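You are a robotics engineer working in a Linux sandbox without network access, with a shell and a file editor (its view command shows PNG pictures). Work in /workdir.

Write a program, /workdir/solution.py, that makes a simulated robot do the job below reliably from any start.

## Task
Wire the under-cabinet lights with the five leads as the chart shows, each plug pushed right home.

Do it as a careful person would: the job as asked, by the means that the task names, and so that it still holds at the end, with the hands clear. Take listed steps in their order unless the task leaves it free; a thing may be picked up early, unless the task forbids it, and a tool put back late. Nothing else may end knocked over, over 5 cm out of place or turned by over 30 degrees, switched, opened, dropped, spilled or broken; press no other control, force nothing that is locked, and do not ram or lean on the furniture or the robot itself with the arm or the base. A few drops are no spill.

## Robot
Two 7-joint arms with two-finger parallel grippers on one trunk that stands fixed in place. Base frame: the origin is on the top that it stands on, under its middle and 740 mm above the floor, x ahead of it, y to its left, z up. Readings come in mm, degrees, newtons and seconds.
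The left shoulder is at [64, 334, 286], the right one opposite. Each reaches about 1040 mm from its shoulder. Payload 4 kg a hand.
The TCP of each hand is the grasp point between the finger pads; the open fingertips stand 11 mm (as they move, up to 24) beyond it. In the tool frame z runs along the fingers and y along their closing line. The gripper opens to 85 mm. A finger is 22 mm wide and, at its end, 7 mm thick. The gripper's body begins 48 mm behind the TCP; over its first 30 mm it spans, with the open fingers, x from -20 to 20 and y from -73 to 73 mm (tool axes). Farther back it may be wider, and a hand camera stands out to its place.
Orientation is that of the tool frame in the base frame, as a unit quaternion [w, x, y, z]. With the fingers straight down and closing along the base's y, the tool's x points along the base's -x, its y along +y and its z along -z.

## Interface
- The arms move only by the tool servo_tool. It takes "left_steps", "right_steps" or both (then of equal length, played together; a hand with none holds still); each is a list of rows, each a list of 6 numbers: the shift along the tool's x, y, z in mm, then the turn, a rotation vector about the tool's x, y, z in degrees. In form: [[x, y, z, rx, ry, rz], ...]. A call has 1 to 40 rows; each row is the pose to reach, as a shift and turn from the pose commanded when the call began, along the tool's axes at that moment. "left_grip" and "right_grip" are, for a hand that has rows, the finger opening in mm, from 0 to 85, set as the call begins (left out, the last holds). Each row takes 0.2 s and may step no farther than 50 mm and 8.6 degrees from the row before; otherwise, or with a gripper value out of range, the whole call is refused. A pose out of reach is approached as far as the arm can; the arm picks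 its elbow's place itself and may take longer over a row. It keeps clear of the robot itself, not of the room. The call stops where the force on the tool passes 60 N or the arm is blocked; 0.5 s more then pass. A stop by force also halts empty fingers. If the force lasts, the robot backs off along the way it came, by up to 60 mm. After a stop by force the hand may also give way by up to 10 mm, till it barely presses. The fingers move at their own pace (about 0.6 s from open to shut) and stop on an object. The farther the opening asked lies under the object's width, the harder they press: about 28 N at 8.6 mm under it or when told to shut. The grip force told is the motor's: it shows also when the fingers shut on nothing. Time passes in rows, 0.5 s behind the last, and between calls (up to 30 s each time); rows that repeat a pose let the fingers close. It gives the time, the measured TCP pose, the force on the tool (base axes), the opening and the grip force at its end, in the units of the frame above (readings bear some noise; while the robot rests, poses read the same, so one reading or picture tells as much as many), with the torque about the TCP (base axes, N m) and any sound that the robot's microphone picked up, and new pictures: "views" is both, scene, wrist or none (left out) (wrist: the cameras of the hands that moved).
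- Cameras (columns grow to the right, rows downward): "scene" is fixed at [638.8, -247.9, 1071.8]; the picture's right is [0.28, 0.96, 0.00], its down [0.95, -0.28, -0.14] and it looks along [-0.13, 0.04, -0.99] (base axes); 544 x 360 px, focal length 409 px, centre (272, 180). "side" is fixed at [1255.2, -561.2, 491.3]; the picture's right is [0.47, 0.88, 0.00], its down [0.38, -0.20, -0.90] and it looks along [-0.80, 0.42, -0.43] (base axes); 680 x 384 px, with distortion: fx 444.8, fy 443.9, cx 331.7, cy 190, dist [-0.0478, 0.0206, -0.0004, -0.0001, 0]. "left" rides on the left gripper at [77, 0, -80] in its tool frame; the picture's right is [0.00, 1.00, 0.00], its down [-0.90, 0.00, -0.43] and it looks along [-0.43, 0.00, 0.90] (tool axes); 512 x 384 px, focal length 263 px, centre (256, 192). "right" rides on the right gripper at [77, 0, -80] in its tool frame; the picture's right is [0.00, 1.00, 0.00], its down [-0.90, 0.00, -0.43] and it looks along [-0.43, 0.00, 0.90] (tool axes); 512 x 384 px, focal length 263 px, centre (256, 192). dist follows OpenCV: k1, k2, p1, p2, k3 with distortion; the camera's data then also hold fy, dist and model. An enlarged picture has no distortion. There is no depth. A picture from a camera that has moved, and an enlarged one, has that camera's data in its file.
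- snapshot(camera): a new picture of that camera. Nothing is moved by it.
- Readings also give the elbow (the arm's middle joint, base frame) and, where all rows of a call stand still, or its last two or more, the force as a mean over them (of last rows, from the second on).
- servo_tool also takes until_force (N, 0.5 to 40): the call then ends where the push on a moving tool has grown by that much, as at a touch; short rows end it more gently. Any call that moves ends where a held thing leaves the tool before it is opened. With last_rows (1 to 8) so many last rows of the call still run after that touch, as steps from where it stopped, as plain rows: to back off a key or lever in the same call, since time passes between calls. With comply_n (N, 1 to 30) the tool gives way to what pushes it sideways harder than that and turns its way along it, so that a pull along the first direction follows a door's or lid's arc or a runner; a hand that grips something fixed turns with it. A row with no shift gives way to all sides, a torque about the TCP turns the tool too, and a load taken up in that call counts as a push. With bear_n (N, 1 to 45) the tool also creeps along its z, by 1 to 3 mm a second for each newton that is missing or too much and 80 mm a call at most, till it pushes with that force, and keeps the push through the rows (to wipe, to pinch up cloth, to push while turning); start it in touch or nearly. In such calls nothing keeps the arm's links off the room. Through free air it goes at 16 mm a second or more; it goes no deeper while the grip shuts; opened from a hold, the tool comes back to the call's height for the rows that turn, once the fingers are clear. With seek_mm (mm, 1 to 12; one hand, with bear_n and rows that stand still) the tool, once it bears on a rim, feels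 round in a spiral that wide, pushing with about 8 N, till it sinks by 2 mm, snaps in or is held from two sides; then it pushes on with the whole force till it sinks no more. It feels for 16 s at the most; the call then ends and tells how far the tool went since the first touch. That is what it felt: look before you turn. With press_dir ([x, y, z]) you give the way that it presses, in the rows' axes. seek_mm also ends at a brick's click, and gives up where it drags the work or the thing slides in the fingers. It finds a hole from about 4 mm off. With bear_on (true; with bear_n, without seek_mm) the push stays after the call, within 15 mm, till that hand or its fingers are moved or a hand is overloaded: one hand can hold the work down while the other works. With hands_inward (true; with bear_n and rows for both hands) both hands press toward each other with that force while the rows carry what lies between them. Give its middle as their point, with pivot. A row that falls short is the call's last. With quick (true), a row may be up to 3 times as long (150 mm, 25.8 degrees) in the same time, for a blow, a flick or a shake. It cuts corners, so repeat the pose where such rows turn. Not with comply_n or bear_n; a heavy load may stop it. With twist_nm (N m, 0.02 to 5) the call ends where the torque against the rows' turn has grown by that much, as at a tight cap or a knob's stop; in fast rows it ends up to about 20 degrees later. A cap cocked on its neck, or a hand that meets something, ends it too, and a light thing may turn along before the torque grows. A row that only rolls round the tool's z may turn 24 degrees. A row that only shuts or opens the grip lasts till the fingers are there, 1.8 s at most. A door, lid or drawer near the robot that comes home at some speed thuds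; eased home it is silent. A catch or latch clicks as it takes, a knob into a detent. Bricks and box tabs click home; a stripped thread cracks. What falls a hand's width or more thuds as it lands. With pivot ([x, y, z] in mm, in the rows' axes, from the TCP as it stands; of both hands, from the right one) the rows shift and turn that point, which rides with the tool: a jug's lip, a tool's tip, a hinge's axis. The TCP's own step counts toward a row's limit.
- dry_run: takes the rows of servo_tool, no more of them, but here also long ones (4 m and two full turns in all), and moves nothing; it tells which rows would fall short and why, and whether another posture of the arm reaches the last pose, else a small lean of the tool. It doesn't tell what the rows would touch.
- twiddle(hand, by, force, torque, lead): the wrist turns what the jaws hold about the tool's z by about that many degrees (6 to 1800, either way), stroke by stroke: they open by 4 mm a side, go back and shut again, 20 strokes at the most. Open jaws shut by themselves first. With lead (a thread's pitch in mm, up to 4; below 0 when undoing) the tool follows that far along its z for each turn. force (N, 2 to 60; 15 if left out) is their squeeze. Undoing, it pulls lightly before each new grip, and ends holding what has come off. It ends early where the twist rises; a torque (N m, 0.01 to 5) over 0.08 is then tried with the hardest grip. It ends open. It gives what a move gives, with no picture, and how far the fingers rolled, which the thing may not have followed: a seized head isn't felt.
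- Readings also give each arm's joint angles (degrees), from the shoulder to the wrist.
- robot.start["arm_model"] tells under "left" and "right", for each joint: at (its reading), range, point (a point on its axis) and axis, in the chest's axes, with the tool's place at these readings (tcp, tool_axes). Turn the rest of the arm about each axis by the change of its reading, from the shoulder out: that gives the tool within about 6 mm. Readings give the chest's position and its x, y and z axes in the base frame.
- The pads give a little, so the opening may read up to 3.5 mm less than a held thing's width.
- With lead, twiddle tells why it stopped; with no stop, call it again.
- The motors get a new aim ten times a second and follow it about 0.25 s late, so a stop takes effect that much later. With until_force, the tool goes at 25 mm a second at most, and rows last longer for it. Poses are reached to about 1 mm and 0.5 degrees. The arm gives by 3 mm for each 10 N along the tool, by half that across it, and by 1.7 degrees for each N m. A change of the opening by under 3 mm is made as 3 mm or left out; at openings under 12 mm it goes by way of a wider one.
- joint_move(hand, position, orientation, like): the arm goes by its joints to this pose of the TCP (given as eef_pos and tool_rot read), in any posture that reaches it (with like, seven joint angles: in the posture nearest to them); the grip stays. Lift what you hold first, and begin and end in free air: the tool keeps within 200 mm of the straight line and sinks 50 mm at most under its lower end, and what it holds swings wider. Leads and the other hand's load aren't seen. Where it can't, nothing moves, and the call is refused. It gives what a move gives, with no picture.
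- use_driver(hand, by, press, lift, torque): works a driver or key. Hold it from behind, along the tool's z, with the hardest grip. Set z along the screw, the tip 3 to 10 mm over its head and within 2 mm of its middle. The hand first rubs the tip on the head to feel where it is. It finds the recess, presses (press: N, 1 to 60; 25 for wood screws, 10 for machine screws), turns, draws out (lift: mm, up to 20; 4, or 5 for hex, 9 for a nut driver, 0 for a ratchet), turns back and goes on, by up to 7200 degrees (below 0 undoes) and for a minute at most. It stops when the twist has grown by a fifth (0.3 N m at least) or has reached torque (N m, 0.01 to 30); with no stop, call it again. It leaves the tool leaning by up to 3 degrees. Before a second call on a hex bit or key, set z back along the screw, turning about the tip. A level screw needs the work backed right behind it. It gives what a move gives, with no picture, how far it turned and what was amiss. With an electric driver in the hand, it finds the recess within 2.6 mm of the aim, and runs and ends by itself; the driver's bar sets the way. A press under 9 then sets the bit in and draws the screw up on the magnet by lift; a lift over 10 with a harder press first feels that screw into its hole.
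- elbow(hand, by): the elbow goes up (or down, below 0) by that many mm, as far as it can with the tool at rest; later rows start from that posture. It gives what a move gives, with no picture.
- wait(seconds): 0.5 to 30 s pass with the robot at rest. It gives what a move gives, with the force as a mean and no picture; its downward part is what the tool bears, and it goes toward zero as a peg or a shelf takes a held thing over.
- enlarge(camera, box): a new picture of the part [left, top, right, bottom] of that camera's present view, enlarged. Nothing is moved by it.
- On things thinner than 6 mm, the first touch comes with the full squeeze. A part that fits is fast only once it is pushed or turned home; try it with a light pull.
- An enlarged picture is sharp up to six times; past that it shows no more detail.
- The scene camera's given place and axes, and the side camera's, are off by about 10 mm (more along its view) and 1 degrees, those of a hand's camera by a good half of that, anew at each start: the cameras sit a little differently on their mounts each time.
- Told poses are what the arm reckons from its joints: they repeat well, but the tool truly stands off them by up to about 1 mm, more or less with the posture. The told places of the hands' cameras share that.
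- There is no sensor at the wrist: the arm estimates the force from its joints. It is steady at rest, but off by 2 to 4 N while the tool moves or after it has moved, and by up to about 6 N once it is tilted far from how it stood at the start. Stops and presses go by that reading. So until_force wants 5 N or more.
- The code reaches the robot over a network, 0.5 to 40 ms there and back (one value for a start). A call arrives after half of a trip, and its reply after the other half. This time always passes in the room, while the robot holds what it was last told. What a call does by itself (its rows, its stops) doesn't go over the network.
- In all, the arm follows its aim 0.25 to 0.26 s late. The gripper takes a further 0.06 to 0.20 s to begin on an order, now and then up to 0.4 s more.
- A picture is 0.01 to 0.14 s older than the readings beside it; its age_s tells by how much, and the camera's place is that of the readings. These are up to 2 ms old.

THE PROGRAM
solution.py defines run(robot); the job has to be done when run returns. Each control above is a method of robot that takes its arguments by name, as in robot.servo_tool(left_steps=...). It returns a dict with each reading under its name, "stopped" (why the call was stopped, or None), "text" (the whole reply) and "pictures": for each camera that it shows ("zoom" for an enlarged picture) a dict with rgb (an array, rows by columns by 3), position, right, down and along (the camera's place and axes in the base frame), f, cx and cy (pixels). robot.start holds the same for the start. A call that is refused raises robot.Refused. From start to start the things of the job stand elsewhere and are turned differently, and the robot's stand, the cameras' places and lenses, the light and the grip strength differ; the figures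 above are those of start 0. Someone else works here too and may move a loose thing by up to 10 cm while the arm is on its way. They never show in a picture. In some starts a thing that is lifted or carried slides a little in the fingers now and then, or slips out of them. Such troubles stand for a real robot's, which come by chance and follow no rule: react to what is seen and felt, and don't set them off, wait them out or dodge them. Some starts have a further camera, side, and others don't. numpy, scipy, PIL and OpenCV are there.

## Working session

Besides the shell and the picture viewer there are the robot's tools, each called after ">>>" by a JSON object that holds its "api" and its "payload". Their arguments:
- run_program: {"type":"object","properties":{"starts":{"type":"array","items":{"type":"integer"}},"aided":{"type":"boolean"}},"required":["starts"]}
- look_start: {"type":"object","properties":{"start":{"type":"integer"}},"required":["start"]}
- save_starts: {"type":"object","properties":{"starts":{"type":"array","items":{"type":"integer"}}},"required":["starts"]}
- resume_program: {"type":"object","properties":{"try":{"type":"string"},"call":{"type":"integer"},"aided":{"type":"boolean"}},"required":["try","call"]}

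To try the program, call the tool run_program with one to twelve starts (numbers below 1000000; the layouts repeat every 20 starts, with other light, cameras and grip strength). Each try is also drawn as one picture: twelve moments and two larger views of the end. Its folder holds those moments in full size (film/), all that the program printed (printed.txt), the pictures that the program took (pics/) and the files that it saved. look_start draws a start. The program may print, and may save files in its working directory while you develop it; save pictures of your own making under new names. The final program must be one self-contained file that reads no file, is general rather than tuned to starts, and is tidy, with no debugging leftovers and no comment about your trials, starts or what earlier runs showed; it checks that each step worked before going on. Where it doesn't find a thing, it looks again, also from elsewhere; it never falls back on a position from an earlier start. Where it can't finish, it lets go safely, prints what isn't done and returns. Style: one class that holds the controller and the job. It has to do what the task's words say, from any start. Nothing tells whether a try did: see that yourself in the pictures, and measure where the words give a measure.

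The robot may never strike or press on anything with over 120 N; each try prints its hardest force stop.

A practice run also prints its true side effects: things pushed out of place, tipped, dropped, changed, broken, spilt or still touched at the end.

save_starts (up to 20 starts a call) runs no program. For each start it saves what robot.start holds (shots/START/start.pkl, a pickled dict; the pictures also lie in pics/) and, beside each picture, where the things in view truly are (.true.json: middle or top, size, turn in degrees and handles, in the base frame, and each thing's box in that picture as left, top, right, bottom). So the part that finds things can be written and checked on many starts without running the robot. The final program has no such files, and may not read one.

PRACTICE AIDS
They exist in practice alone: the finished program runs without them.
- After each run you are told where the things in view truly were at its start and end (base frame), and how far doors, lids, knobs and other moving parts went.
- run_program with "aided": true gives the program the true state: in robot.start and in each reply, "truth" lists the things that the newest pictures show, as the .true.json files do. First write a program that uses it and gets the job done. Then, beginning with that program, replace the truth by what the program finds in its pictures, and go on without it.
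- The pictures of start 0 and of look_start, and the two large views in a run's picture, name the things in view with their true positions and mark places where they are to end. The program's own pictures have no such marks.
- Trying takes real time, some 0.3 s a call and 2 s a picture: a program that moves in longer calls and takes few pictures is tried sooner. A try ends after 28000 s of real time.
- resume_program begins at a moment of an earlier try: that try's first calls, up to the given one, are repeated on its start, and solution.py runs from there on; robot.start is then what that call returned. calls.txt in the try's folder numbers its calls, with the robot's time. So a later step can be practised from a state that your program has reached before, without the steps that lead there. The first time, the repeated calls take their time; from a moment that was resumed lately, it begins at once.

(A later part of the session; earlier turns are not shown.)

>>> {"api": "run_program", "payload": {"starts": [121008,343428,565656,787876,202024,424253,646470,868697,131312,353547,575766,797985]}}

```text
start 121008: the program ran to its end; ended at 678 s after 466 calls; force stops 0; side effects: none; picture: runs/030_start121008/film.png
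truly, at the start (base frame, mm): red lead middle [280.0, -357.0, 3.0]; red plug middle [249.0, -271.0, 7.0], turned 3.0 degrees; red plug middle [301.0, -268.0, 7.0], turned 3.0 degrees; black lead middle [431.0, -287.0, 3.0]; black plug middle [378.0, -212.0, 7.0], turned 19.0 degrees; black plug middle [427.0, -196.0, 7.0], turned 19.0 degrees; white lead middle [579.0, -267.0, 3.0]; white plug middle [579.0, -163.0, 7.0], turned -14.0 degrees; white plug middle [629.0, -176.0, 7.0], turned -14.0 degrees; white lead middle [715.0, -274.0, 3.0]; white plug middle [719.0, -170.0, 7.0], turned -17.0 degrees; white plug middle [769.0, -186.0, 7.0], turned -17.0 degrees; white lead middle [903.0, -241.0, 3.0]; white plug middle [861.0, -146.0, 7.0], turned 10.0 degrees; white plug middle [912.0, -138.0, 7.0], turned 10.0 degrees; wiring chart middle [511.0, 313.0, 133.0], turned 4.0 degrees
truly, at the end (base frame, mm): red lead middle [333.0, -208.0, 18.0]; red plug middle [300.0, -122.0, 33.0], turned 0.0 degrees; red plug middle [365.0, -122.0, 33.0], turned 0.0 degrees; black lead middle [438.0, -208.0, 18.0]; black plug middle [409.0, -122.0, 33.0], turned 0.0 degrees; black plug middle [466.0, -122.0, 33.0], turned 0.0 degrees; white lead middle [629.0, -221.0, 16.0]; white plug middle [596.0, -122.0, 33.0], turned 0.0 degrees; white plug middle [665.0, -122.0, 33.0], turned 0.0 degrees; white lead middle [615.0, -206.0, 21.0]; white plug middle [506.0, -122.0, 33.0], turned 1.0 degrees; white plug middle [725.0, -122.0, 33.0], turned 0.0 degrees; white lead middle [668.0, -202.0, 23.0]; white plug middle [551.0, -122.0, 33.0], turned 0.0 degrees; white plug middle [785.0, -122.0, 33.0], turned 0.0 degrees; wiring chart middle [511.0, 313.0, 133.0], turned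 4.0 degrees
All five leads are in, and each plug is home.

start 343428: the program ran to its end; ended at 673 s after 459 calls; force stops 0; side effects: none; picture: runs/030_start343428/film.png
truly, at the start (base frame, mm): red lead middle [280.0, -357.0, 3.0]; red plug middle [249.0, -271.0, 7.0], turned 3.0 degrees; red plug middle [301.0, -268.0, 7.0], turned 3.0 degrees; black lead middle [431.0, -287.0, 3.0]; black plug middle [378.0, -212.0, 7.0], turned 19.0 degrees; black plug middle [427.0, -196.0, 7.0], turned 19.0 degrees; white lead middle [579.0, -267.0, 3.0]; white plug middle [579.0, -163.0, 7.0], turned -14.0 degrees; white plug middle [629.0, -176.0, 7.0], turned -14.0 degrees; white lead middle [715.0, -274.0, 3.0]; white plug middle [719.0, -170.0, 7.0], turned -17.0 degrees; white plug middle [769.0, -186.0, 7.0], turned -17.0 degrees; white lead middle [903.0, -241.0, 3.0]; white plug middle [861.0, -146.0, 7.0], turned 10.0 degrees; white plug middle [912.0, -138.0, 7.0], turned 10.0 degrees; wiring chart middle [511.0, 313.0, 133.0], turned 4.0 degrees
truly, at the end (base frame, mm): red lead middle [333.0, -208.0, 18.0]; red plug middle [300.0, -122.0, 33.0], turned 0.0 degrees; red plug middle [365.0, -122.0, 33.0], turned 0.0 degrees; black lead middle [438.0, -208.0, 18.0]; black plug middle [409.0, -122.0, 33.0], turned 0.0 degrees; black plug middle [466.0, -122.0, 33.0], turned 0.0 degrees; white lead middle [630.0, -221.0, 16.0]; white plug middle [596.0, -122.0, 33.0], turned 0.0 degrees; white plug middle [665.0, -122.0, 33.0], turned 0.0 degrees; white lead middle [615.0, -206.0, 21.0]; white plug middle [506.0, -122.0, 33.0], turned 0.0 degrees; white plug middle [725.0, -122.0, 33.0], turned 0.0 degrees; white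 lead middle [668.0, -202.0, 23.0]; white plug middle [551.0, -122.0, 33.0], turned 0.0 degrees; white plug middle [785.0, -122.0, 33.0], turned 0.0 degrees; wiring chart middle [511.0, 313.0, 133.0], turned 4.0 degrees
All five leads are in, and each plug is home.

start 565656: the program ran to its end; ended at 603 s after 410 calls; force stops 0; side effects: none; picture: runs/030_start565656/film.png
truly, at the start (base frame, mm): red lead middle [250.0, -261.0, 3.0]; red plug middle [230.0, -172.0, 7.0], turned -4.0 degrees; red plug middle [282.0, -176.0, 7.0], turned -4.0 degrees; black lead middle [440.0, -328.0, 3.0]; black plug middle [430.0, -236.0, 7.0], turned -11.0 degrees; black plug middle [481.0, -246.0, 7.0], turned -11.0 degrees; white lead middle [627.0, -290.0, 3.0]; white plug middle [574.0, -201.0, 7.0], turned 16.0 degrees; white plug middle [624.0, -187.0, 7.0], turned 14.0 degrees; white lead middle [733.0, -333.0, 3.0]; white plug middle [694.0, -237.0, 7.0], turned 11.0 degrees; white plug middle [735.0, -230.0, 7.0], turned 6.0 degrees; white lead middle [820.0, -349.0, 3.0]; white plug middle [771.0, -258.0, 7.0], turned 13.0 degrees; white plug middle [822.0, -246.0, 7.0], turned 13.0 degrees
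truly, at the end (base frame, mm): red lead middle [333.0, -208.0, 18.0]; red plug middle [300.0, -122.0, 33.0], turned 0.0 degrees; red plug middle [365.0, -122.0, 33.0], turned 0.0 degrees; black lead middle [438.0, -208.0, 18.0]; black plug middle [409.0, -122.0, 33.0], turned 0.0 degrees; black plug middle [466.0, -122.0, 33.0], turned 0.0 degrees; white lead middle [630.0, -221.0, 16.0]; white plug middle [596.0, -122.0, 33.0], turned 0.0 degrees; white plug middle [665.0, -122.0, 33.0], turned 0.0 degrees; white lead middle [615.0, -206.0, 22.0]; white plug middle [506.0, -122.0, 33.0], turned 1.0 degrees; white plug middle [725.0, -122.0, 33.0], turned -1.0 degrees; white lead middle [667.0, -202.0, 23.0]; white plug middle [551.0, -122.0, 33.0], turned 0.0 degrees; white plug middle [785.0, -122.0, 33.0], turned 0.0 degrees; wiring chart middle [464.0, 340.0, 133.0], turned -2.0 degrees
All five leads are in, and each plug is home.

start 787876: the program ran to its end; ended at 591 s after 411 calls; force stops 0; side effects: none; picture: runs/030_start787876/film.png
truly, at the start (base frame, mm): red lead middle [250.0, -261.0, 3.0]; red plug middle [230.0, -172.0, 7.0], turned -4.0 degrees; red plug middle [282.0, -176.0, 7.0], turned -4.0 degrees; black lead middle [440.0, -328.0, 3.0]; black plug middle [430.0, -236.0, 7.0], turned -11.0 degrees; black plug middle [481.0, -246.0, 7.0], turned -11.0 degrees; white lead middle [627.0, -290.0, 3.0]; white plug middle [574.0, -201.0, 7.0], turned 16.0 degrees; white plug middle [624.0, -187.0, 7.0], turned 14.0 degrees; white lead middle [733.0, -333.0, 3.0]; white plug middle [694.0, -237.0, 7.0], turned 11.0 degrees; white plug middle [735.0, -230.0, 7.0], turned 6.0 degrees; white lead middle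 [820.0, -349.0, 3.0]; white plug middle [771.0, -258.0, 7.0], turned 13.0 degrees; white plug middle [822.0, -246.0, 7.0], turned 13.0 degrees
truly, at the end (base frame, mm): red lead middle [333.0, -208.0, 18.0]; red plug middle [300.0, -122.0, 33.0], turned 0.0 degrees; red plug middle [365.0, -122.0, 33.0], turned 0.0 degrees; black lead middle [438.0, -208.0, 18.0]; black plug middle [409.0, -122.0, 33.0], turned 0.0 degrees; black plug middle [466.0, -122.0, 33.0], turned 0.0 degrees; white lead middle [630.0, -221.0, 16.0]; white plug middle [596.0, -122.0, 33.0], turned 0.0 degrees; white plug middle [665.0, -122.0, 33.0], turned 0.0 degrees; white lead middle [614.0, -206.0, 22.0]; white plug middle [506.0, -122.0, 33.0], turned 0.0 degrees; white plug middle [725.0, -122.0, 33.0], turned -1.0 degrees; white lead middle [667.0, -202.0, 23.0]; white plug middle [551.0, -122.0, 33.0], turned 0.0 degrees; white plug middle [785.0, -122.0, 33.0], turned 0.0 degrees; wiring chart middle [464.0, 340.0, 133.0], turned -2.0 degrees
All five leads are in, and each plug is home.

start 202024: the program ran to its end; ended at 571 s after 406 calls; force stops 0; side effects: none; picture: runs/030_start202024/film.png
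truly, at the start (base frame, mm): red lead middle [252.0, -264.0, 3.0]; red plug middle [237.0, -174.0, 7.0], turned -8.0 degrees; red plug middle [289.0, -180.0, 7.0], turned -8.0 degrees; black lead middle [363.0, -243.0, 3.0]; black plug middle [366.0, -151.0, 7.0], turned -19.0 degrees; black plug middle [416.0, -168.0, 7.0], turned -19.0 degrees; white lead middle [540.0, -277.0, 4.0]; white plug middle [452.0, -227.0, 7.0], turned 37.0 degrees; white plug middle [512.0, -166.0, 7.0], turned 23.0 degrees; white lead middle [564.0, -250.0, 3.0]; white plug middle [598.0, -152.0, 7.0], turned -35.0 degrees; white plug middle [642.0, -181.0, 7.0], turned -31.0 degrees; white lead middle [810.0, -259.0, 3.0]; white plug middle [793.0, -157.0, 7.0], turned -6.0 degrees; white plug middle [845.0, -162.0, 7.0], turned -6.0 degrees; wiring chart middle [426.0, 310.0, 133.0], turned 6.0 degrees
truly, at the end (base frame, mm): red lead middle [333.0, -208.0, 17.0]; red plug middle [300.0, -122.0, 33.0], turned 0.0 degrees; red plug middle [365.0, -122.0, 33.0], turned 0.0 degrees; black lead middle [438.0, -208.0, 18.0]; black plug middle [409.0, -122.0, 33.0], turned 0.0 degrees; black plug middle [466.0, -122.0, 33.0], turned 0.0 degrees; white lead middle [616.0, -206.0, 21.0]; white plug middle [506.0, -122.0, 33.0], turned 0.0 degrees; white plug middle [725.0, -122.0, 33.0], turned 0.0 degrees; white lead middle [631.0, -221.0, 16.0]; white plug middle [596.0, -122.0, 33.0], turned 0.0 degrees; white plug middle [665.0, -122.0, 33.0], turned 0.0 degrees; white lead middle [667.0, -202.0, 23.0]; white plug middle [551.0, -122.0, 33.0], turned 0.0 degrees; white plug middle [785.0, -122.0, 33.0], turned 0.0 degrees; wiring chart middle [426.0, 310.0, 133.0], turned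 6.0 degrees
All five leads are in, and each plug is home.

start 424253: the program ran to its end; ended at 703 s after 494 calls; force stops 0; side effects: none; picture: runs/030_start424253/film.png
truly, at the start (base frame, mm): red lead middle [243.0, -299.0, 3.0]; red plug middle [242.0, -207.0, 7.0], turned -15.0 degrees; red plug middle [292.0, -221.0, 7.0], turned -15.0 degrees; black lead middle [393.0, -339.0, 4.0]; black plug middle [399.0, -248.0, 7.0], turned -21.0 degrees; black plug middle [448.0, -266.0, 7.0], turned -20.0 degrees; white lead middle [405.0, -257.0, 3.0]; white plug middle [431.0, -156.0, 7.0], turned -29.0 degrees; white plug middle [476.0, -182.0, 7.0], turned -29.0 degrees; white lead middle [708.0, -259.0, 3.0]; white plug middle [632.0, -188.0, 7.0], turned 32.0 degrees; white plug middle [676.0, -160.0, 7.0], turned 32.0 degrees; white lead middle [846.0, -301.0, 3.0]; white plug middle [857.0, -198.0, 7.0], turned -21.0 degrees; white plug middle [905.0, -216.0, 7.0], turned -21.0 degrees
truly, at the end (base frame, mm): red lead middle [333.0, -208.0, 18.0]; red plug middle [300.0, -122.0, 33.0], turned 0.0 degrees; red plug middle [365.0, -122.0, 33.0], turned 0.0 degrees; black lead middle [436.0, -208.0, 18.0]; black plug middle [409.0, -122.0, 33.0], turned 0.0 degrees; black plug middle [466.0, -122.0, 33.0], turned 0.0 degrees; white lead middle [610.0, -206.0, 21.0]; white plug middle [506.0, -122.0, 33.0], turned 0.0 degrees; white plug middle [725.0, -122.0, 33.0], turned -1.0 degrees; white lead middle [630.0, -221.0, 16.0]; white plug middle [596.0, -122.0, 33.0], turned 0.0 degrees; white plug middle [665.0, -122.0, 33.0], turned 0.0 degrees; white lead middle [668.0, -202.0, 22.0]; white plug middle [551.0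, -122.0, 33.0], turned 1.0 degrees; white plug middle [785.0, -122.0, 33.0], turned 0.0 degrees; wiring chart middle [563.0, 295.0, 133.0], turned 1.0 degrees
Setback: something lies too close to the black plug.
Setback: something lies too close to the black plug.
Setback: the black plug does not lie as it seemed to.
Setback: something lies too close to the black plug.
All five leads are in, and each plug is home.

start 646470: the program ran to its end; ended at 668 s after 483 calls; force stops 0; side effects: none; picture: runs/030_start646470/film.png
truly, at the start (base frame, mm): red lead middle [234.0, -302.0, 3.0]; red plug middle [237.0, -211.0, 7.0], turned -19.0 degrees; red plug middle [287.0, -227.0, 7.0], turned -19.0 degrees; black lead middle [436.0, -245.0, 3.0]; black plug middle [429.0, -153.0, 7.0], turned -12.0 degrees; black plug middle [480.0, -164.0, 7.0], turned -12.0 degrees; white lead middle [536.0, -279.0, 3.0]; white plug middle [561.0, -179.0, 7.0], turned -29.0 degrees; white plug middle [607.0, -204.0, 7.0], turned -29.0 degrees; white lead middle [636.0, -343.0, 3.0]; white plug middle [661.0, -242.0, 7.0], turned -28.0 degrees; white plug middle [707.0, -266.0, 7.0], turned -28.0 degrees; white lead middle [794.0, -379.0, 2.0]; white plug middle [769.0, -278.0, 7.0], turned 0.0 degrees; white plug middle [821.0, -279.0, 7.0], turned 0.0 degrees; wiring chart middle [420.0, 283.0, 133.0], turned 0.0 degrees
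truly, at the end (base frame, mm): red lead middle [333.0, -208.0, 17.0]; red plug middle [300.0, -122.0, 33.0], turned 0.0 degrees; red plug middle [365.0, -122.0, 33.0], turned 0.0 degrees; black lead middle [438.0, -208.0, 18.0]; black plug middle [409.0, -122.0, 33.0], turned 0.0 degrees; black plug middle [466.0, -122.0, 33.0], turned 0.0 degrees; white lead middle [643.0, -220.0, 16.0]; white plug middle [596.0, -123.0, 33.0], turned 0.0 degrees; white plug middle [666.0, -123.0, 33.0], turned 2.0 degrees; white lead middle [615.0, -206.0, 21.0]; white plug middle [506.0, -122.0, 33.0], turned 0.0 degrees; white plug middle [725.0, -122.0, 33.0], turned -1.0 degrees; white lead middle [666.0, -202.0, 23.0]; white plug middle [551.0, -122.0, 33.0], turned 0.0 degrees; white plug middle [785.0, -122.0, 33.0], turned 0.0 degrees; wiring chart middle [420.0, 283.0, 133.0], turned 0.0 degrees
Setback: something lies too close to the white plug.
All five leads are in, and each plug is home.

start 868697: the program ran to its end; ended at 692 s after 474 calls; force stops 0; side effects: none; picture: runs/030_start868697/film.png
truly, at the start (base frame, mm): red lead middle [301.0, -358.0, 3.0]; red plug middle [254.0, -279.0, 7.0], turned 14.0 degrees; red plug middle [305.0, -267.0, 7.0], turned 14.0 degrees; black lead middle [423.0, -289.0, 3.0]; black plug middle [391.0, -203.0, 7.0], turned 4.0 degrees; black plug middle [443.0, -200.0, 7.0], turned 4.0 degrees; white lead middle [541.0, -266.0, 3.0]; white plug middle [560.0, -164.0, 7.0], turned -25.0 degrees; white plug middle [607.0, -186.0, 7.0], turned -25.0 degrees; white lead middle [611.0, -350.0, 3.0]; white plug middle [609.0, -246.0, 7.0], turned -13.0 degrees; white plug middle [659.0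, -258.0, 7.0], turned -13.0 degrees; white lead middle [731.0, -261.0, 3.0]; white plug middle [693.0, -164.0, 7.0], turned 7.0 degrees; white plug middle [745.0, -158.0, 7.0], turned 7.0 degrees; wiring chart middle [465.0, 298.0, 133.0], turned 4.0 degrees
truly, at the end (base frame, mm): red lead middle [333.0, -208.0, 18.0]; red plug middle [300.0, -122.0, 33.0], turned 0.0 degrees; red plug middle [365.0, -122.0, 33.0], turned 0.0 degrees; black lead middle [438.0, -208.0, 18.0]; black plug middle [409.0, -122.0, 33.0], turned 0.0 degrees; black plug middle [466.0, -122.0, 33.0], turned 0.0 degrees; white lead middle [615.0, -205.0, 19.0]; white plug middle [506.0, -122.0, 33.0], turned 0.0 degrees; white plug middle [725.0, -122.0, 33.0], turned 0.0 degrees; white lead middle [636.0, -220.0, 15.0]; white plug middle [596.0, -123.0, 32.0], turned 0.0 degrees; white plug middle [665.0, -122.0, 33.0], turned 0.0 degrees; white lead middle [668.0, -201.0, 19.0]; white plug middle [551.0, -122.0, 33.0], turned 0.0 degrees; white plug middle [785.0, -122.0, 33.0], turned 0.0 degrees; wiring chart middle [465.0, 298.0, 133.0], turned 4.0 degrees
Setback: something lies too close to the white plug.
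All five leads are in, and each plug is home.

start 131312: the program ran to its end; ended at 619 s after 426 calls; force stops 0; side effects: none; picture: runs/030_start131312/film.png
truly, at the start (base frame, mm): red lead middle [264.0, -368.0, 3.0]; red plug middle [243.0, -279.0, 7.0], turned -3.0 degrees; red plug middle [295.0, -282.0, 7.0], turned -3.0 degrees; black lead middle [459.0, -291.0, 3.0]; black plug middle [407.0, -216.0, 7.0], turned 18.0 degrees; black plug middle [456.0, -200.0, 7.0], turned 18.0 degrees; white lead middle [574.0, -296.0, 3.0]; white plug middle [503.0, -220.0, 7.0], turned 29.0 degrees; white plug middle [548.0, -195.0, 7.0], turned 29.0 degrees; white lead middle [669.0, -273.0, 3.0]; white plug middle [681.0, -169.0, 7.0], turned -21.0 degrees; white plug middle [729.0, -188.0, 7.0], turned -21.0 degrees; white lead middle [947.0, -260.0, 3.0]; white plug middle [871.0, -189.0, 7.0], turned 32.0 degrees; white plug middle [916.0, -161.0, 7.0], turned 32.0 degrees; wiring chart middle [421.0, 307.0, 133.0], turned 8.0 degrees
truly, at the end (base frame, mm): red lead middle [333.0, -208.0, 18.0]; red plug middle [300.0, -122.0, 33.0], turned 0.0 degrees; red plug middle [365.0, -122.0, 33.0], turned 0.0 degrees; black lead middle [438.0, -208.0, 18.0]; black plug middle [409.0, -122.0, 33.0], turned 0.0 degrees; black plug middle [466.0, -122.0, 33.0], turned 0.0 degrees; white lead middle [615.0, -206.0, 21.0]; white plug middle [506.0, -122.0, 33.0], turned 0.0 degrees; white plug middle [725.0, -122.0, 33.0], turned 0.0 degrees; white lead middle [630.0, -221.0, 16.0]; white plug middle [596.0, -122.0, 33.0], turned 0.0 degrees; white plug middle [665.0, -122.0, 33.0], turned 0.0 degrees; white lead middle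 [667.0, -202.0, 23.0]; white plug middle [551.0, -122.0, 33.0], turned 0.0 degrees; white plug middle [785.0, -122.0, 33.0], turned 0.0 degrees; wiring chart middle [421.0, 307.0, 133.0], turned 8.0 degrees
All five leads are in, and each plug is home.

start 353547: the program ran to its end; ended at 594 s after 404 calls; force stops 0; side effects: none; picture: runs/030_start353547/film.png
truly, at the start (base frame, mm): red lead middle [662.0, 348.0, 3.0]; red plug middle [718.0, 277.0, 7.0], turned -158.0 degrees; red plug middle [670.0, 257.0, 7.0], turned -158.0 degrees; black lead middle [514.0, 266.0, 3.0]; black plug middle [578.0, 200.0, 7.0], turned -153.0 degrees; black plug middle [531.0, 176.0, 7.0], turned -153.0 degrees; white lead middle [374.0, 260.0, 3.0]; white plug middle [449.0, 189.0, 7.0], turned -148.0 degrees; white plug middle [405.0, 161.0, 7.0], turned -148.0 degrees; white lead middle [250.0, 299.0, 5.0]; white plug middle [305.0, 209.0, 7.0], turned -161.0 degrees; white plug middle [262.0, 199.0, 7.0], turned -158.0 degrees; white lead middle [227.0, 294.0, 4.0]; white plug middle [198.0, 194.0, 7.0], turned 148.0 degrees; white plug middle [153.0, 222.0, 7.0], turned 152.0 degrees; wiring chart middle [598.0, -283.0, 133.0], turned 179.0 degrees
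truly, at the end (base frame, mm): red lead middle [668.0, 208.0, 18.0]; red plug middle [700.0, 122.0, 33.0], turned 180.0 degrees; red plug middle [635.0, 122.0, 33.0], turned 180.0 degrees; black lead middle [562.0, 208.0, 18.0]; black plug middle [591.0, 122.0, 33.0], turned 180.0 degrees; black plug middle [534.0, 122.0, 33.0], turned 180.0 degrees; white lead middle [371.0, 220.0, 14.0]; white plug middle [404.0, 122.0, 33.0], turned 180.0 degrees; white plug middle [335.0, 122.0, 33.0], turned 180.0 degrees; white lead middle [386.0, 192.0, 23.0]; white plug middle [494.0, 122.0, 33.0], turned -179.0 degrees; white plug middle [275.0, 122.0, 33.0], turned 179.0 degrees; white lead middle [335.0, 187.0, 29.0]; white plug middle [449.0, 122.0, 33.0], turned 180.0 degrees; white plug middle [215.0, 122.0, 33.0], turned 180.0 degrees; wiring chart middle [598.0, -283.0, 133.0], turned 179.0 degrees
All five leads are in, and each plug is home.

start 575766: the program ran to its end; ended at 670 s after 438 calls; force stops 0; side effects: none; picture: runs/030_start575766/film.png
truly, at the start (base frame, mm): red lead middle [745.0, -302.0, 3.0]; red plug middle [680.0, -366.0, 7.0], turned 118.0 degrees; red plug middle [656.0, -320.0, 7.0], turned 118.0 degrees; black lead middle [655.0, -184.0, 3.0]; black plug middle [598.0, -256.0, 7.0], turned 125.0 degrees; black plug middle [568.0, -213.0, 7.0], turned 125.0 degrees; white lead middle [524.0, -38.0, 3.0]; white plug middle [472.0, -129.0, 7.0], turned 136.0 degrees; white plug middle [435.0, -92.0, 7.0], turned 136.0 degrees; white lead middle [427.0, 63.0, 3.0]; white plug middle [361.0, -17.0, 7.0], turned 125.0 degrees; white plug middle [331.0, 26.0, 7.0], turned 125.0 degrees; white lead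 middle [269.0, 179.0, 3.0]; white plug middle [245.0, 78.0, 7.0], turned 152.0 degrees; white plug middle [199.0, 102.0, 7.0], turned 152.0 degrees; wiring chart middle [233.0, -572.0, 133.0], turned 140.0 degrees
truly, at the end (base frame, mm): red lead middle [619.0, -254.0, 18.0]; red plug middle [581.0, -338.0, 33.0], turned 135.0 degrees; red plug middle [535.0, -292.0, 33.0], turned 135.0 degrees; black lead middle [545.0, -179.0, 18.0]; black plug middle [504.0, -261.0, 33.0], turned 135.0 degrees; black plug middle [464.0, -220.0, 33.0], turned 135.0 degrees; white lead middle [418.0, -56.0, 20.0]; white plug middle [436.0, -192.0, 33.0], turned 135.0 degrees; white plug middle [281.0, -37.0, 33.0], turned 135.0 degrees; white lead middle [419.0, -37.0, 13.0]; white plug middle [372.0, -128.0, 33.0], turned 135.0 degrees; white plug middle [324.0, -79.0, 32.0], turned 135.0 degrees; white lead middle [378.0, -22.0, 22.0]; white plug middle [404.0, -160.0, 33.0], turned 135.0 degrees; white plug middle [239.0, 5.0, 33.0], turned 135.0 degrees; wiring chart middle [233.0, -572.0, 133.0], turned 140.0 degrees
All five leads are in, and each plug is home.

start 797985: the program ran to its end; ended at 615 s after 414 calls; force stops 0; side effects: none; picture: runs/030_start797985/film.png
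truly, at the start (base frame, mm): red lead middle [210.0, -336.0, 3.0]; red plug middle [231.0, -247.0, 7.0], turned -30.0 degrees; red plug middle [276.0, -273.0, 7.0], turned -30.0 degrees; black lead middle [353.0, -283.0, 3.0]; black plug middle [343.0, -192.0, 7.0], turned -11.0 degrees; black plug middle [394.0, -202.0, 7.0], turned -11.0 degrees; white lead middle [628.0, -279.0, 3.0]; white plug middle [571.0, -192.0, 7.0], turned 19.0 degrees; white plug middle [620.0, -175.0, 7.0], turned 19.0 degrees; white lead middle [700.0, -278.0, 3.0]; white plug middle [682.0, -176.0, 7.0], turned -5.0 degrees; white plug middle [734.0, -180.0, 7.0], turned -5.0 degrees; white lead middle [778.0, -258.0, 3.0]; white plug middle [803.0, -157.0, 7.0], turned -28.0 degrees; white plug middle [848.0, -181.0, 7.0], turned -28.0 degrees; wiring chart middle [528.0, 296.0, 133.0], turned 0.0 degrees
truly, at the end (base frame, mm): red lead middle [333.0, -208.0, 18.0]; red plug middle [300.0, -122.0, 33.0], turned 0.0 degrees; red plug middle [365.0, -122.0, 33.0], turned 0.0 degrees; black lead middle [438.0, -208.0, 18.0]; black plug middle [409.0, -122.0, 33.0], turned 0.0 degrees; black plug middle [466.0, -122.0, 33.0], turned 0.0 degrees; white lead middle [632.0, -221.0, 16.0]; white plug middle [596.0, -122.0, 33.0], turned 0.0 degrees; white plug middle [665.0, -122.0, 33.0], turned 0.0 degrees; white lead middle [615.0, -206.0, 21.0]; white plug middle [506.0, -122.0, 33.0], turned 0.0 degrees; white plug middle [725.0, -122.0, 33.0], turned -1.0 degrees; white lead middle [667.0, -202.0, 23.0]; white plug middle [551.0, -122.0, 33.0], turned 0.0 degrees; white plug middle [785.0, -122.0, 33.0], turned 0.0 degrees; wiring chart middle [528.0, 296.0, 133.0], turned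 0.0 degrees
All five leads are in, and each plug is home.
```

```bash
cd /workdir && ls && wc -l solution.py && python3 -c "import ast;ast.parse(open('solution.py').read());print('ok')" && md5sum solution.py dev/final_v*.py && grep -n "open(\|truth\|imwrite\|\.save(" solution.py; ls dev | head -80
```

```text
dev
pics
runs
set
shots
solution.py
src
src_v14
src_v20
src_v26
src_v28
src_v29
start0
v
1734 solution.py
ok
a60bb173874a8c94acbfa1d1172ec403  solution.py
a695e486ea80cc90b51080e65a817d45  dev/final_v28.py
b2e7be78b7bfdd73fd0e5975efbaf653  dev/final_v29.py
anom.py
ba0.py
ba0_1.pkl
ba0_10000.0.pkl
base.py
build.sh
ed.py
final_v28.py
final_v29.py
lay.py
mkres.py
mkset.py
mos0.py
r_g.py
r_j.py
rec.py
rect0.py
rect1.py
rect2.py
seq.py
seq2.py
sheet.py
sol.py
sol_v28.py
t45.py
t_blk.py
t_board.py
t_cal.py
t_cal2.py
t_cand.py
t_clut.py
t_cords.py
t_hov.py
t_lean.py
t_loc.py
t_loc2.py
t_neg.py
t_place.py
t_plan.py
t_plugs.py
t_prof.py
t_reg.py
t_set.py
t_sur.py
t_x.py
x_cal.py
x_fault.py
x_final.py
x_job.py
x_push.py
```

>>> {"api": "run_program", "payload": {"starts": [611000,522021,733042,844063,955089,166111,277134,388155,499178,510199]}}

```text
start 611000: the program ran to its end; ended at 612 s after 417 calls; force stops 0; side effects: none; picture: runs/031_start611000/film.png
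truly, at the start (base frame, mm): red lead middle [216.0, -248.0, 3.0]; red plug middle [199.0, -158.0, 7.0], turned -6.0 degrees; red plug middle [251.0, -163.0, 7.0], turned -6.0 degrees; black lead middle [395.0, -314.0, 3.0]; black plug middle [412.0, -224.0, 7.0], turned -27.0 degrees; black plug middle [458.0, -248.0, 7.0], turned -27.0 degrees; white lead middle [538.0, -254.0, 3.0]; white plug middle [562.0, -152.0, 7.0], turned -28.0 degrees; white plug middle [608.0, -177.0, 7.0], turned -28.0 degrees; white lead middle [627.0, -351.0, 3.0]; white plug middle [595.0, -252.0, 7.0], turned 3.0 degrees; white plug middle [647.0, -249.0, 7.0], turned 3.0 degrees; white lead middle [726.0, -380.0, 2.0]; white plug middle [760.0, -281.0, 7.0], turned -34.0 degrees; white plug middle [803.0, -310.0, 7.0], turned -34.0 degrees; wiring chart middle [555.0, 297.0, 133.0], turned -3.0 degrees
truly, at the end (base frame, mm): red lead middle [333.0, -208.0, 18.0]; red plug middle [300.0, -122.0, 33.0], turned 0.0 degrees; red plug middle [365.0, -122.0, 33.0], turned 0.0 degrees; black lead middle [438.0, -208.0, 18.0]; black plug middle [409.0, -122.0, 33.0], turned 0.0 degrees; black plug middle [466.0, -122.0, 33.0], turned 0.0 degrees; white lead middle [634.0, -221.0, 16.0]; white plug middle [596.0, -122.0, 33.0], turned 0.0 degrees; white plug middle [665.0, -122.0, 33.0], turned 0.0 degrees; white lead middle [615.0, -206.0, 21.0]; white plug middle [506.0, -122.0, 33.0], turned 1.0 degrees; white plug middle [725.0, -122.0, 33.0], turned -1.0 degrees; white lead middle [667.0, -202.0, 23.0]; white plug middle [551.0, -122.0, 33.0], turned 0.0 degrees; white plug middle [785.0, -122.0, 33.0], turned 0.0 degrees; wiring chart middle [555.0, 297.0, 133.0], turned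 -3.0 degrees
All five leads are in, and each plug is home.

start 522021: the program ran to its end; ended at 582 s after 407 calls; force stops 0; side effects: none; picture: runs/031_start522021/film.png
truly, at the start (base frame, mm): red lead middle [290.0, -267.0, 3.0]; red plug middle [237.0, -193.0, 7.0], turned 19.0 degrees; red plug middle [287.0, -176.0, 7.0], turned 19.0 degrees; black lead middle [366.0, -289.0, 3.0]; black plug middle [377.0, -198.0, 7.0], turned -23.0 degrees; black plug middle [425.0, -219.0, 7.0], turned -23.0 degrees; white lead middle [634.0, -259.0, 3.0]; white plug middle [566.0, -180.0, 7.0], turned 25.0 degrees; white plug middle [613.0, -157.0, 7.0], turned 25.0 degrees; white lead middle [666.0, -288.0, 4.0]; white plug middle [663.0, -182.0, 7.0], turned -12.0 degrees; white plug middle [714.0, -197.0, 7.0], turned -14.0 degrees; white lead middle [899.0, -340.0, 3.0]; white plug middle [833.0, -259.0, 7.0], turned 24.0 degrees; white plug middle [881.0, -237.0, 7.0], turned 24.0 degrees; wiring chart middle [488.0, 330.0, 133.0], turned -1.0 degrees
truly, at the end (base frame, mm): red lead middle [333.0, -208.0, 17.0]; red plug middle [300.0, -122.0, 33.0], turned 0.0 degrees; red plug middle [365.0, -122.0, 33.0], turned 0.0 degrees; black lead middle [438.0, -208.0, 18.0]; black plug middle [409.0, -122.0, 33.0], turned 0.0 degrees; black plug middle [466.0, -122.0, 33.0], turned 0.0 degrees; white lead middle [632.0, -221.0, 16.0]; white plug middle [596.0, -122.0, 33.0], turned 0.0 degrees; white plug middle [665.0, -122.0, 33.0], turned 0.0 degrees; white lead middle [615.0, -206.0, 21.0]; white plug middle [506.0, -122.0, 33.0], turned 0.0 degrees; white plug middle [725.0, -122.0, 33.0], turned 0.0 degrees; white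 lead middle [667.0, -202.0, 23.0]; white plug middle [551.0, -122.0, 33.0], turned 0.0 degrees; white plug middle [785.0, -122.0, 33.0], turned 0.0 degrees; wiring chart middle [488.0, 330.0, 133.0], turned -1.0 degrees
All five leads are in, and each plug is home.

start 733042: the program ran to its end; ended at 591 s after 408 calls; force stops 0; side effects: none; picture: runs/031_start733042/film.png
truly, at the start (base frame, mm): red lead middle [331.0, -333.0, 3.0]; red plug middle [272.0, -263.0, 7.0], turned 23.0 degrees; red plug middle [320.0, -242.0, 7.0], turned 23.0 degrees; black lead middle [367.0, -251.0, 3.0]; black plug middle [316.0, -175.0, 7.0], turned 17.0 degrees; black plug middle [366.0, -160.0, 7.0], turned 17.0 degrees; white lead middle [502.0, -292.0, 3.0]; white plug middle [456.0, -199.0, 7.0], turned 12.0 degrees; white plug middle [507.0, -189.0, 7.0], turned 12.0 degrees; white lead middle [628.0, -262.0, 3.0]; white plug middle [642.0, -159.0, 7.0], turned -23.0 degrees; white plug middle [690.0, -179.0, 7.0], turned -23.0 degrees; white lead middle [812.0, -341.0, 3.0]; white plug middle [794.0, -239.0, 7.0], turned -5.0 degrees; white plug middle [846.0, -243.0, 7.0], turned -5.0 degrees; wiring chart middle [563.0, 298.0, 133.0], turned -4.0 degrees
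truly, at the end (base frame, mm): red lead middle [333.0, -208.0, 18.0]; red plug middle [300.0, -122.0, 33.0], turned 0.0 degrees; red plug middle [365.0, -122.0, 33.0], turned 0.0 degrees; black lead middle [438.0, -208.0, 18.0]; black plug middle [409.0, -122.0, 33.0], turned 0.0 degrees; black plug middle [466.0, -122.0, 33.0], turned 0.0 degrees; white lead middle [616.0, -206.0, 21.0]; white plug middle [506.0, -122.0, 33.0], turned 0.0 degrees; white plug middle [725.0, -122.0, 33.0], turned 0.0 degrees; white lead middle [632.0, -221.0, 16.0]; white plug middle [596.0, -122.0, 33.0], turned 0.0 degrees; white plug middle [665.0, -122.0, 33.0], turned 0.0 degrees; white lead middle [667.0, -202.0, 23.0]; white plug middle [551.0, -122.0, 33.0], turned 0.0 degrees; white plug middle [785.0, -122.0, 33.0], turned 0.0 degrees; wiring chart middle [563.0, 298.0, 133.0], turned -4.0 degrees
All five leads are in, and each plug is home.

start 844063: the program ran to its end; ended at 633 s after 435 calls; force stops 0; side effects: none; picture: runs/031_start844063/film.png
truly, at the start (base frame, mm): red lead middle [753.0, 323.0, 3.0]; red plug middle [745.0, 232.0, 7.0], turned 158.0 degrees; red plug middle [697.0, 252.0, 7.0], turned 158.0 degrees; black lead middle [532.0, 314.0, 3.0]; black plug middle [569.0, 230.0, 7.0], turned -173.0 degrees; black plug middle [518.0, 223.0, 7.0], turned -172.0 degrees; white lead middle [508.0, 254.0, 4.0]; white plug middle [523.0, 150.0, 7.0], turned 173.0 degrees; white plug middle [471.0, 157.0, 7.0], turned 173.0 degrees; white lead middle [274.0, 263.0, 3.0]; white plug middle [327.0, 177.0, 7.0], turned -157.0 degrees; white plug middle [279.0, 157.0, 7.0], turned -157.0 degrees; white lead middle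 [214.0, 357.0, 3.0]; white plug middle [232.0, 254.0, 7.0], turned 175.0 degrees; white plug middle [180.0, 259.0, 7.0], turned 175.0 degrees
truly, at the end (base frame, mm): red lead middle [668.0, 208.0, 17.0]; red plug middle [700.0, 122.0, 33.0], turned 180.0 degrees; red plug middle [635.0, 122.0, 33.0], turned 180.0 degrees; black lead middle [563.0, 209.0, 16.0]; black plug middle [591.0, 122.0, 33.0], turned 180.0 degrees; black plug middle [534.0, 122.0, 32.0], turned 180.0 degrees; white lead middle [385.0, 206.0, 21.0]; white plug middle [494.0, 122.0, 33.0], turned -180.0 degrees; white plug middle [275.0, 122.0, 33.0], turned 180.0 degrees; white lead middle [380.0, 220.0, 16.0]; white plug middle [404.0, 122.0, 33.0], turned 180.0 degrees; white plug middle [335.0, 122.0, 33.0], turned 180.0 degrees; white lead middle [333.0, 202.0, 23.0]; white plug middle [449.0, 122.0, 33.0], turned -180.0 degrees; white plug middle [215.0, 122.0, 33.0], turned 180.0 degrees; wiring chart middle [602.0, -296.0, 133.0], turned -178.0 degrees
Setback: something lies too close to the black plug.
All five leads are in, and each plug is home.

start 955089: the program ran to its end; ended at 603 s after 409 calls; force stops 0; side effects: none; picture: runs/031_start955089/film.png
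truly, at the start (base frame, mm): red lead middle [197.0, -273.0, 3.0]; red plug middle [199.0, -181.0, 7.0], turned -18.0 degrees; red plug middle [249.0, -197.0, 7.0], turned -18.0 degrees; black lead middle [374.0, -288.0, 3.0]; black plug middle [323.0, -212.0, 7.0], turned 17.0 degrees; black plug middle [372.0, -196.0, 7.0], turned 17.0 degrees; white lead middle [521.0, -299.0, 3.0]; white plug middle [495.0, -198.0, 7.0], turned 0.0 degrees; white plug middle [547.0, -199.0, 7.0], turned 0.0 degrees; white lead middle [695.0, -260.0, 3.0]; white plug middle [663.0, -161.0, 7.0], turned 3.0 degrees; white plug middle [715.0, -158.0, 7.0], turned 3.0 degrees; white lead middle [794.0, -285.0, 3.0]; white plug middle [759.0, -186.0, 7.0], turned 5.0 degrees; white plug middle [811.0, -182.0, 7.0], turned 5.0 degrees
truly, at the end (base frame, mm): red lead middle [282.0, -208.0, 18.0]; red plug middle [250.0, -122.0, 33.0], turned 0.0 degrees; red plug middle [315.0, -122.0, 33.0], turned 0.0 degrees; black lead middle [388.0, -208.0, 18.0]; black plug middle [359.0, -122.0, 33.0], turned 0.0 degrees; black plug middle [416.0, -122.0, 33.0], turned 0.0 degrees; white lead middle [580.0, -221.0, 16.0]; white plug middle [546.0, -122.0, 33.0], turned 0.0 degrees; white plug middle [615.0, -122.0, 33.0], turned 0.0 degrees; white lead middle [565.0, -206.0, 21.0]; white plug middle [456.0, -122.0, 33.0], turned 0.0 degrees; white plug middle [675.0, -122.0, 33.0], turned 0.0 degrees; white lead middle [617.0, -202.0, 23.0]; white plug middle [501.0, -122.0, 33.0], turned 0.0 degrees; white plug middle [735.0, -122.0, 33.0], turned 0.0 degrees; wiring chart middle [525.0, 311.0, 133.0], turned -3.0 degrees
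All five leads are in, and each plug is home.

start 166111: the program ran to its end; ended at 1007 s after 716 calls; force stops 0; side effects: none; picture: runs/031_start166111/film.png
truly, at the start (base frame, mm): red lead middle [399.0, -335.0, 4.0]; red plug middle [337.0, -268.0, 7.0], turned 27.0 degrees; red plug middle [383.0, -245.0, 7.0], turned 27.0 degrees; black lead middle [431.0, -355.0, 3.0]; black plug middle [443.0, -264.0, 7.0], turned -23.0 degrees; black plug middle [491.0, -286.0, 7.0], turned -24.0 degrees; white lead middle [499.0, -246.0, 3.0]; white plug middle [434.0, -160.0, 7.0], turned -2.0 degrees; white plug middle [486.0, -162.0, 7.0], turned -2.0 degrees; white lead middle [740.0, -307.0, 3.0]; white plug middle [673.0, -228.0, 7.0], turned 26.0 degrees; white plug middle [720.0, -205.0, 7.0], turned 26.0 degrees; white lead middle [787.0, -376.0, 3.0]; white plug middle [782.0, -272.0, 7.0], turned -12.0 degrees; white plug middle [833.0, -283.0, 7.0], turned -12.0 degrees
truly, at the end (base frame, mm): red lead middle [371.0, -159.0, 54.0]; red plug middle [300.0, -122.0, 33.0], turned 1.0 degrees; red plug middle [365.0, -122.0, 33.0], turned 0.0 degrees; black lead middle [436.0, -209.0, 19.0]; black plug middle [410.0, -125.0, 34.0], turned 2.0 degrees; black plug middle [466.0, -122.0, 33.0], turned 0.0 degrees; white lead middle [623.0, -202.0, 22.0]; white plug middle [506.0, -122.0, 33.0], turned 0.0 degrees; white plug middle [725.0, -122.0, 33.0], turned 0.0 degrees; white lead middle [632.0, -221.0, 16.0]; white plug middle [596.0, -122.0, 33.0], turned 0.0 degrees; white plug middle [665.0, -122.0, 33.0], turned 0.0 degrees; white lead middle [667.0, -202.0, 23.0]; white plug middle [551.0, -122.0, 33.0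], turned 0.0 degrees; white plug middle [785.0, -122.0, 33.0], turned 0.0 degrees; wiring chart middle [465.0, 306.0, 133.0], turned 0.0 degrees
Setback: the plug does not go home.
Setback: the plug does not go home.
Setback: the plug does not go home.
Setback: the fingers don't get down.
Setback: the plug does not go home.
All five leads are in, and each plug is home.

start 277134: the program ran to its end; ended at 650 s after 442 calls; force stops 0; side effects: none; picture: runs/031_start277134/film.png
truly, at the start (base frame, mm): red lead middle [284.0, -300.0, 3.0]; red plug middle [210.0, -246.0, 7.0], turned 37.0 degrees; red plug middle [252.0, -215.0, 7.0], turned 37.0 degrees; black lead middle [438.0, -350.0, 3.0]; black plug middle [448.0, -259.0, 7.0], turned -23.0 degrees; black plug middle [496.0, -278.0, 7.0], turned -23.0 degrees; white lead middle [542.0, -258.0, 3.0]; white plug middle [568.0, -155.0, 7.0], turned -34.0 degrees; white plug middle [611.0, -184.0, 7.0], turned -34.0 degrees; white lead middle [671.0, -266.0, 3.0]; white plug middle [686.0, -163.0, 7.0], turned -23.0 degrees; white plug middle [734.0, -183.0, 7.0], turned -23.0 degrees; white lead middle [879.0, -333.0, 3.0]; white plug middle [804.0, -261.0, 7.0], turned 31.0 degrees; white plug middle [848.0, -234.0, 7.0], turned 31.0 degrees; wiring chart middle [409.0, 299.0, 133.0], turned -1.0 degrees
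truly, at the end (base frame, mm): red lead middle [333.0, -208.0, 18.0]; red plug middle [300.0, -122.0, 33.0], turned 0.0 degrees; red plug middle [365.0, -122.0, 33.0], turned 0.0 degrees; black lead middle [433.0, -208.0, 18.0]; black plug middle [409.0, -122.0, 33.0], turned 0.0 degrees; black plug middle [466.0, -122.0, 33.0], turned 0.0 degrees; white lead middle [641.0, -220.0, 16.0]; white plug middle [596.0, -122.0, 33.0], turned 0.0 degrees; white plug middle [665.0, -122.0, 33.0], turned 0.0 degrees; white lead middle [615.0, -206.0, 21.0]; white plug middle [506.0, -122.0, 33.0], turned 0.0 degrees; white plug middle [725.0, -122.0, 33.0], turned 0.0 degrees; white lead middle [667.0, -202.0, 23.0]; white plug middle [551.0, -122.0, 33.0], turned 0.0 degrees; white plug middle [785.0, -122.0, 33.0], turned 0.0 degrees; wiring chart middle [409.0, 299.0, 133.0], turned -1.0 degrees
Setback: something lies too close to the black plug.
All five leads are in, and each plug is home.

start 388155: the program ran to its end; ended at 600 s after 412 calls; force stops 0; side effects: none; picture: runs/031_start388155/film.png
truly, at the start (base frame, mm): red lead middle [334.0, -333.0, 3.0]; red plug middle [266.0, -272.0, 7.0], turned 31.0 degrees; red plug middle [311.0, -245.0, 7.0], turned 31.0 degrees; black lead middle [364.0, -240.0, 3.0]; black plug middle [319.0, -160.0, 7.0], turned 12.0 degrees; black plug middle [370.0, -149.0, 7.0], turned 12.0 degrees; white lead middle [552.0, -268.0, 3.0]; white plug middle [496.0, -181.0, 7.0], turned 18.0 degrees; white plug middle [545.0, -165.0, 7.0], turned 18.0 degrees; white lead middle [686.0, -255.0, 3.0]; white plug middle [649.0, -157.0, 7.0], turned 6.0 degrees; white plug middle [701.0, -152.0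, 7.0], turned 6.0 degrees; white lead middle [827.0, -376.0, 2.0]; white plug middle [762.0, -294.0, 7.0], turned 24.0 degrees; white plug middle [810.0, -273.0, 7.0], turned 24.0 degrees
truly, at the end (base frame, mm): red lead middle [333.0, -208.0, 18.0]; red plug middle [300.0, -122.0, 33.0], turned 0.0 degrees; red plug middle [365.0, -122.0, 33.0], turned 0.0 degrees; black lead middle [438.0, -208.0, 17.0]; black plug middle [409.0, -122.0, 33.0], turned 0.0 degrees; black plug middle [466.0, -122.0, 33.0], turned 0.0 degrees; white lead middle [616.0, -206.0, 21.0]; white plug middle [506.0, -122.0, 33.0], turned 0.0 degrees; white plug middle [725.0, -122.0, 33.0], turned 0.0 degrees; white lead middle [632.0, -221.0, 16.0]; white plug middle [596.0, -122.0, 33.0], turned 0.0 degrees; white plug middle [665.0, -122.0, 33.0], turned 0.0 degrees; white lead middle [667.0, -202.0, 23.0]; white plug middle [551.0, -122.0, 33.0], turned 0.0 degrees; white plug middle [785.0, -122.0, 33.0], turned 0.0 degrees; wiring chart middle [476.0, 315.0, 133.0], turned -3.0 degrees
All five leads are in, and each plug is home.

start 499178: the program ran to its end; ended at 586 s after 406 calls; force stops 0; side effects: none; picture: runs/031_start499178/film.png
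truly, at the start (base frame, mm): red lead middle [769.0, 342.0, 3.0]; red plug middle [783.0, 251.0, 7.0], turned 172.0 degrees; red plug middle [732.0, 258.0, 7.0], turned 172.0 degrees; black lead middle [511.0, 296.0, 3.0]; black plug middle [577.0, 233.0, 7.0], turned -150.0 degrees; black plug middle [532.0, 207.0, 7.0], turned -150.0 degrees; white lead middle [417.0, 289.0, 3.0]; white plug middle [452.0, 191.0, 7.0], turned -175.0 degrees; white plug middle [401.0, 186.0, 7.0], turned -175.0 degrees; white lead middle [282.0, 259.0, 3.0]; white plug middle [287.0, 156.0, 7.0], turned 168.0 degrees; white plug middle [236.0, 166.0, 7.0], turned 168.0 degrees; white lead middle [164.0, 330.0, 3.0]; white plug middle [176.0, 226.0, 7.0], turned 172.0 degrees; white plug middle [124.0, 234.0, 7.0], turned 172.0 degrees
truly, at the end (base frame, mm): red lead middle [668.0, 208.0, 18.0]; red plug middle [700.0, 122.0, 33.0], turned 180.0 degrees; red plug middle [635.0, 122.0, 33.0], turned 180.0 degrees; black lead middle [562.0, 208.0, 18.0]; black plug middle [591.0, 122.0, 33.0], turned 180.0 degrees; black plug middle [534.0, 122.0, 33.0], turned 180.0 degrees; white lead middle [371.0, 221.0, 16.0]; white plug middle [404.0, 122.0, 33.0], turned 180.0 degrees; white plug middle [335.0, 122.0, 33.0], turned 180.0 degrees; white lead middle [385.0, 206.0, 21.0]; white plug middle [494.0, 122.0, 33.0], turned -180.0 degrees; white plug middle [275.0, 122.0, 33.0], turned 180.0 degrees; white lead middle [333.0, 202.0, 23.0]; white plug middle [449.0, 122.0, 33.0], turned -180.0 degrees; white plug middle [215.0, 122.0, 33.0], turned 180.0 degrees; wiring chart middle [593.0, -312.0, 133.0], turned 180.0 degrees
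All five leads are in, and each plug is home.

start 510199: the program ran to its end; ended at 1143 s after 926 calls; force stops 0; side effects: none; picture: runs/031_start510199/film.png
truly, at the start (base frame, mm): red lead middle [294.0, -356.0, 3.0]; red plug middle [235.0, -286.0, 7.0], turned 23.0 degrees; red plug middle [283.0, -266.0, 7.0], turned 23.0 degrees; black lead middle [398.0, -282.0, 3.0]; black plug middle [418.0, -192.0, 7.0], turned -29.0 degrees; black plug middle [463.0, -217.0, 7.0], turned -29.0 degrees; white lead middle [627.0, -294.0, 4.0]; white plug middle [547.0, -226.0, 7.0], turned 36.0 degrees; white plug middle [590.0, -196.0, 7.0], turned 35.0 degrees; white lead middle [691.0, -264.0, 4.0]; white plug middle [691.0, -160.0, 7.0], turned -15.0 degrees; white plug middle [742.0, -172.0, 7.0], turned -14.0 degrees; white lead middle [846.0, -362.0, 3.0]; white plug middle [837.0, -259.0, 7.0], turned -10.0 degrees; white plug middle [888.0, -267.0, 7.0], turned -10.0 degrees; wiring chart middle [473.0, 316.0, 133.0], turned 4.0 degrees
truly, at the end (base frame, mm): red lead middle [333.0, -208.0, 17.0]; red plug middle [300.0, -122.0, 33.0], turned 0.0 degrees; red plug middle [365.0, -122.0, 33.0], turned 0.0 degrees; black lead middle [438.0, -208.0, 18.0]; black plug middle [409.0, -122.0, 33.0], turned 0.0 degrees; black plug middle [466.0, -122.0, 33.0], turned 0.0 degrees; white lead middle [623.0, -203.0, 14.0]; white plug middle [507.0, -123.0, 33.0], turned 2.0 degrees; white plug middle [725.0, -123.0, 32.0], turned 1.0 degrees; white lead middle [665.0, -202.0, 22.0]; white plug middle [551.0, -123.0, 34.0], turned 0.0 degrees; white plug middle [785.0, -122.0, 33.0], turned 0.0 degrees; white lead middle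 [634.0, -221.0, 16.0]; white plug middle [596.0, -123.0, 33.0], turned 1.0 degrees; white plug middle [665.0, -122.0, 33.0], turned 0.0 degrees; wiring chart middle [473.0, 316.0, 133.0], turned 4.0 degrees
Setback: the white plug does not lie as it seemed to.
Setback: the white plug does not lie as it seemed to.
Setback: the white plug does not lie as it seemed to.
Setback: the white plug does not lie as it seemed to.
Setback: the white plug does not lie as it seemed to.
Setback: the fingers don't get down.
Setback: the fingers don't get down.
Setback: the white plug does not lie as it seemed to.
Setback: something lies too close to the white plug.
All five leads are in, and each plug is home.
```

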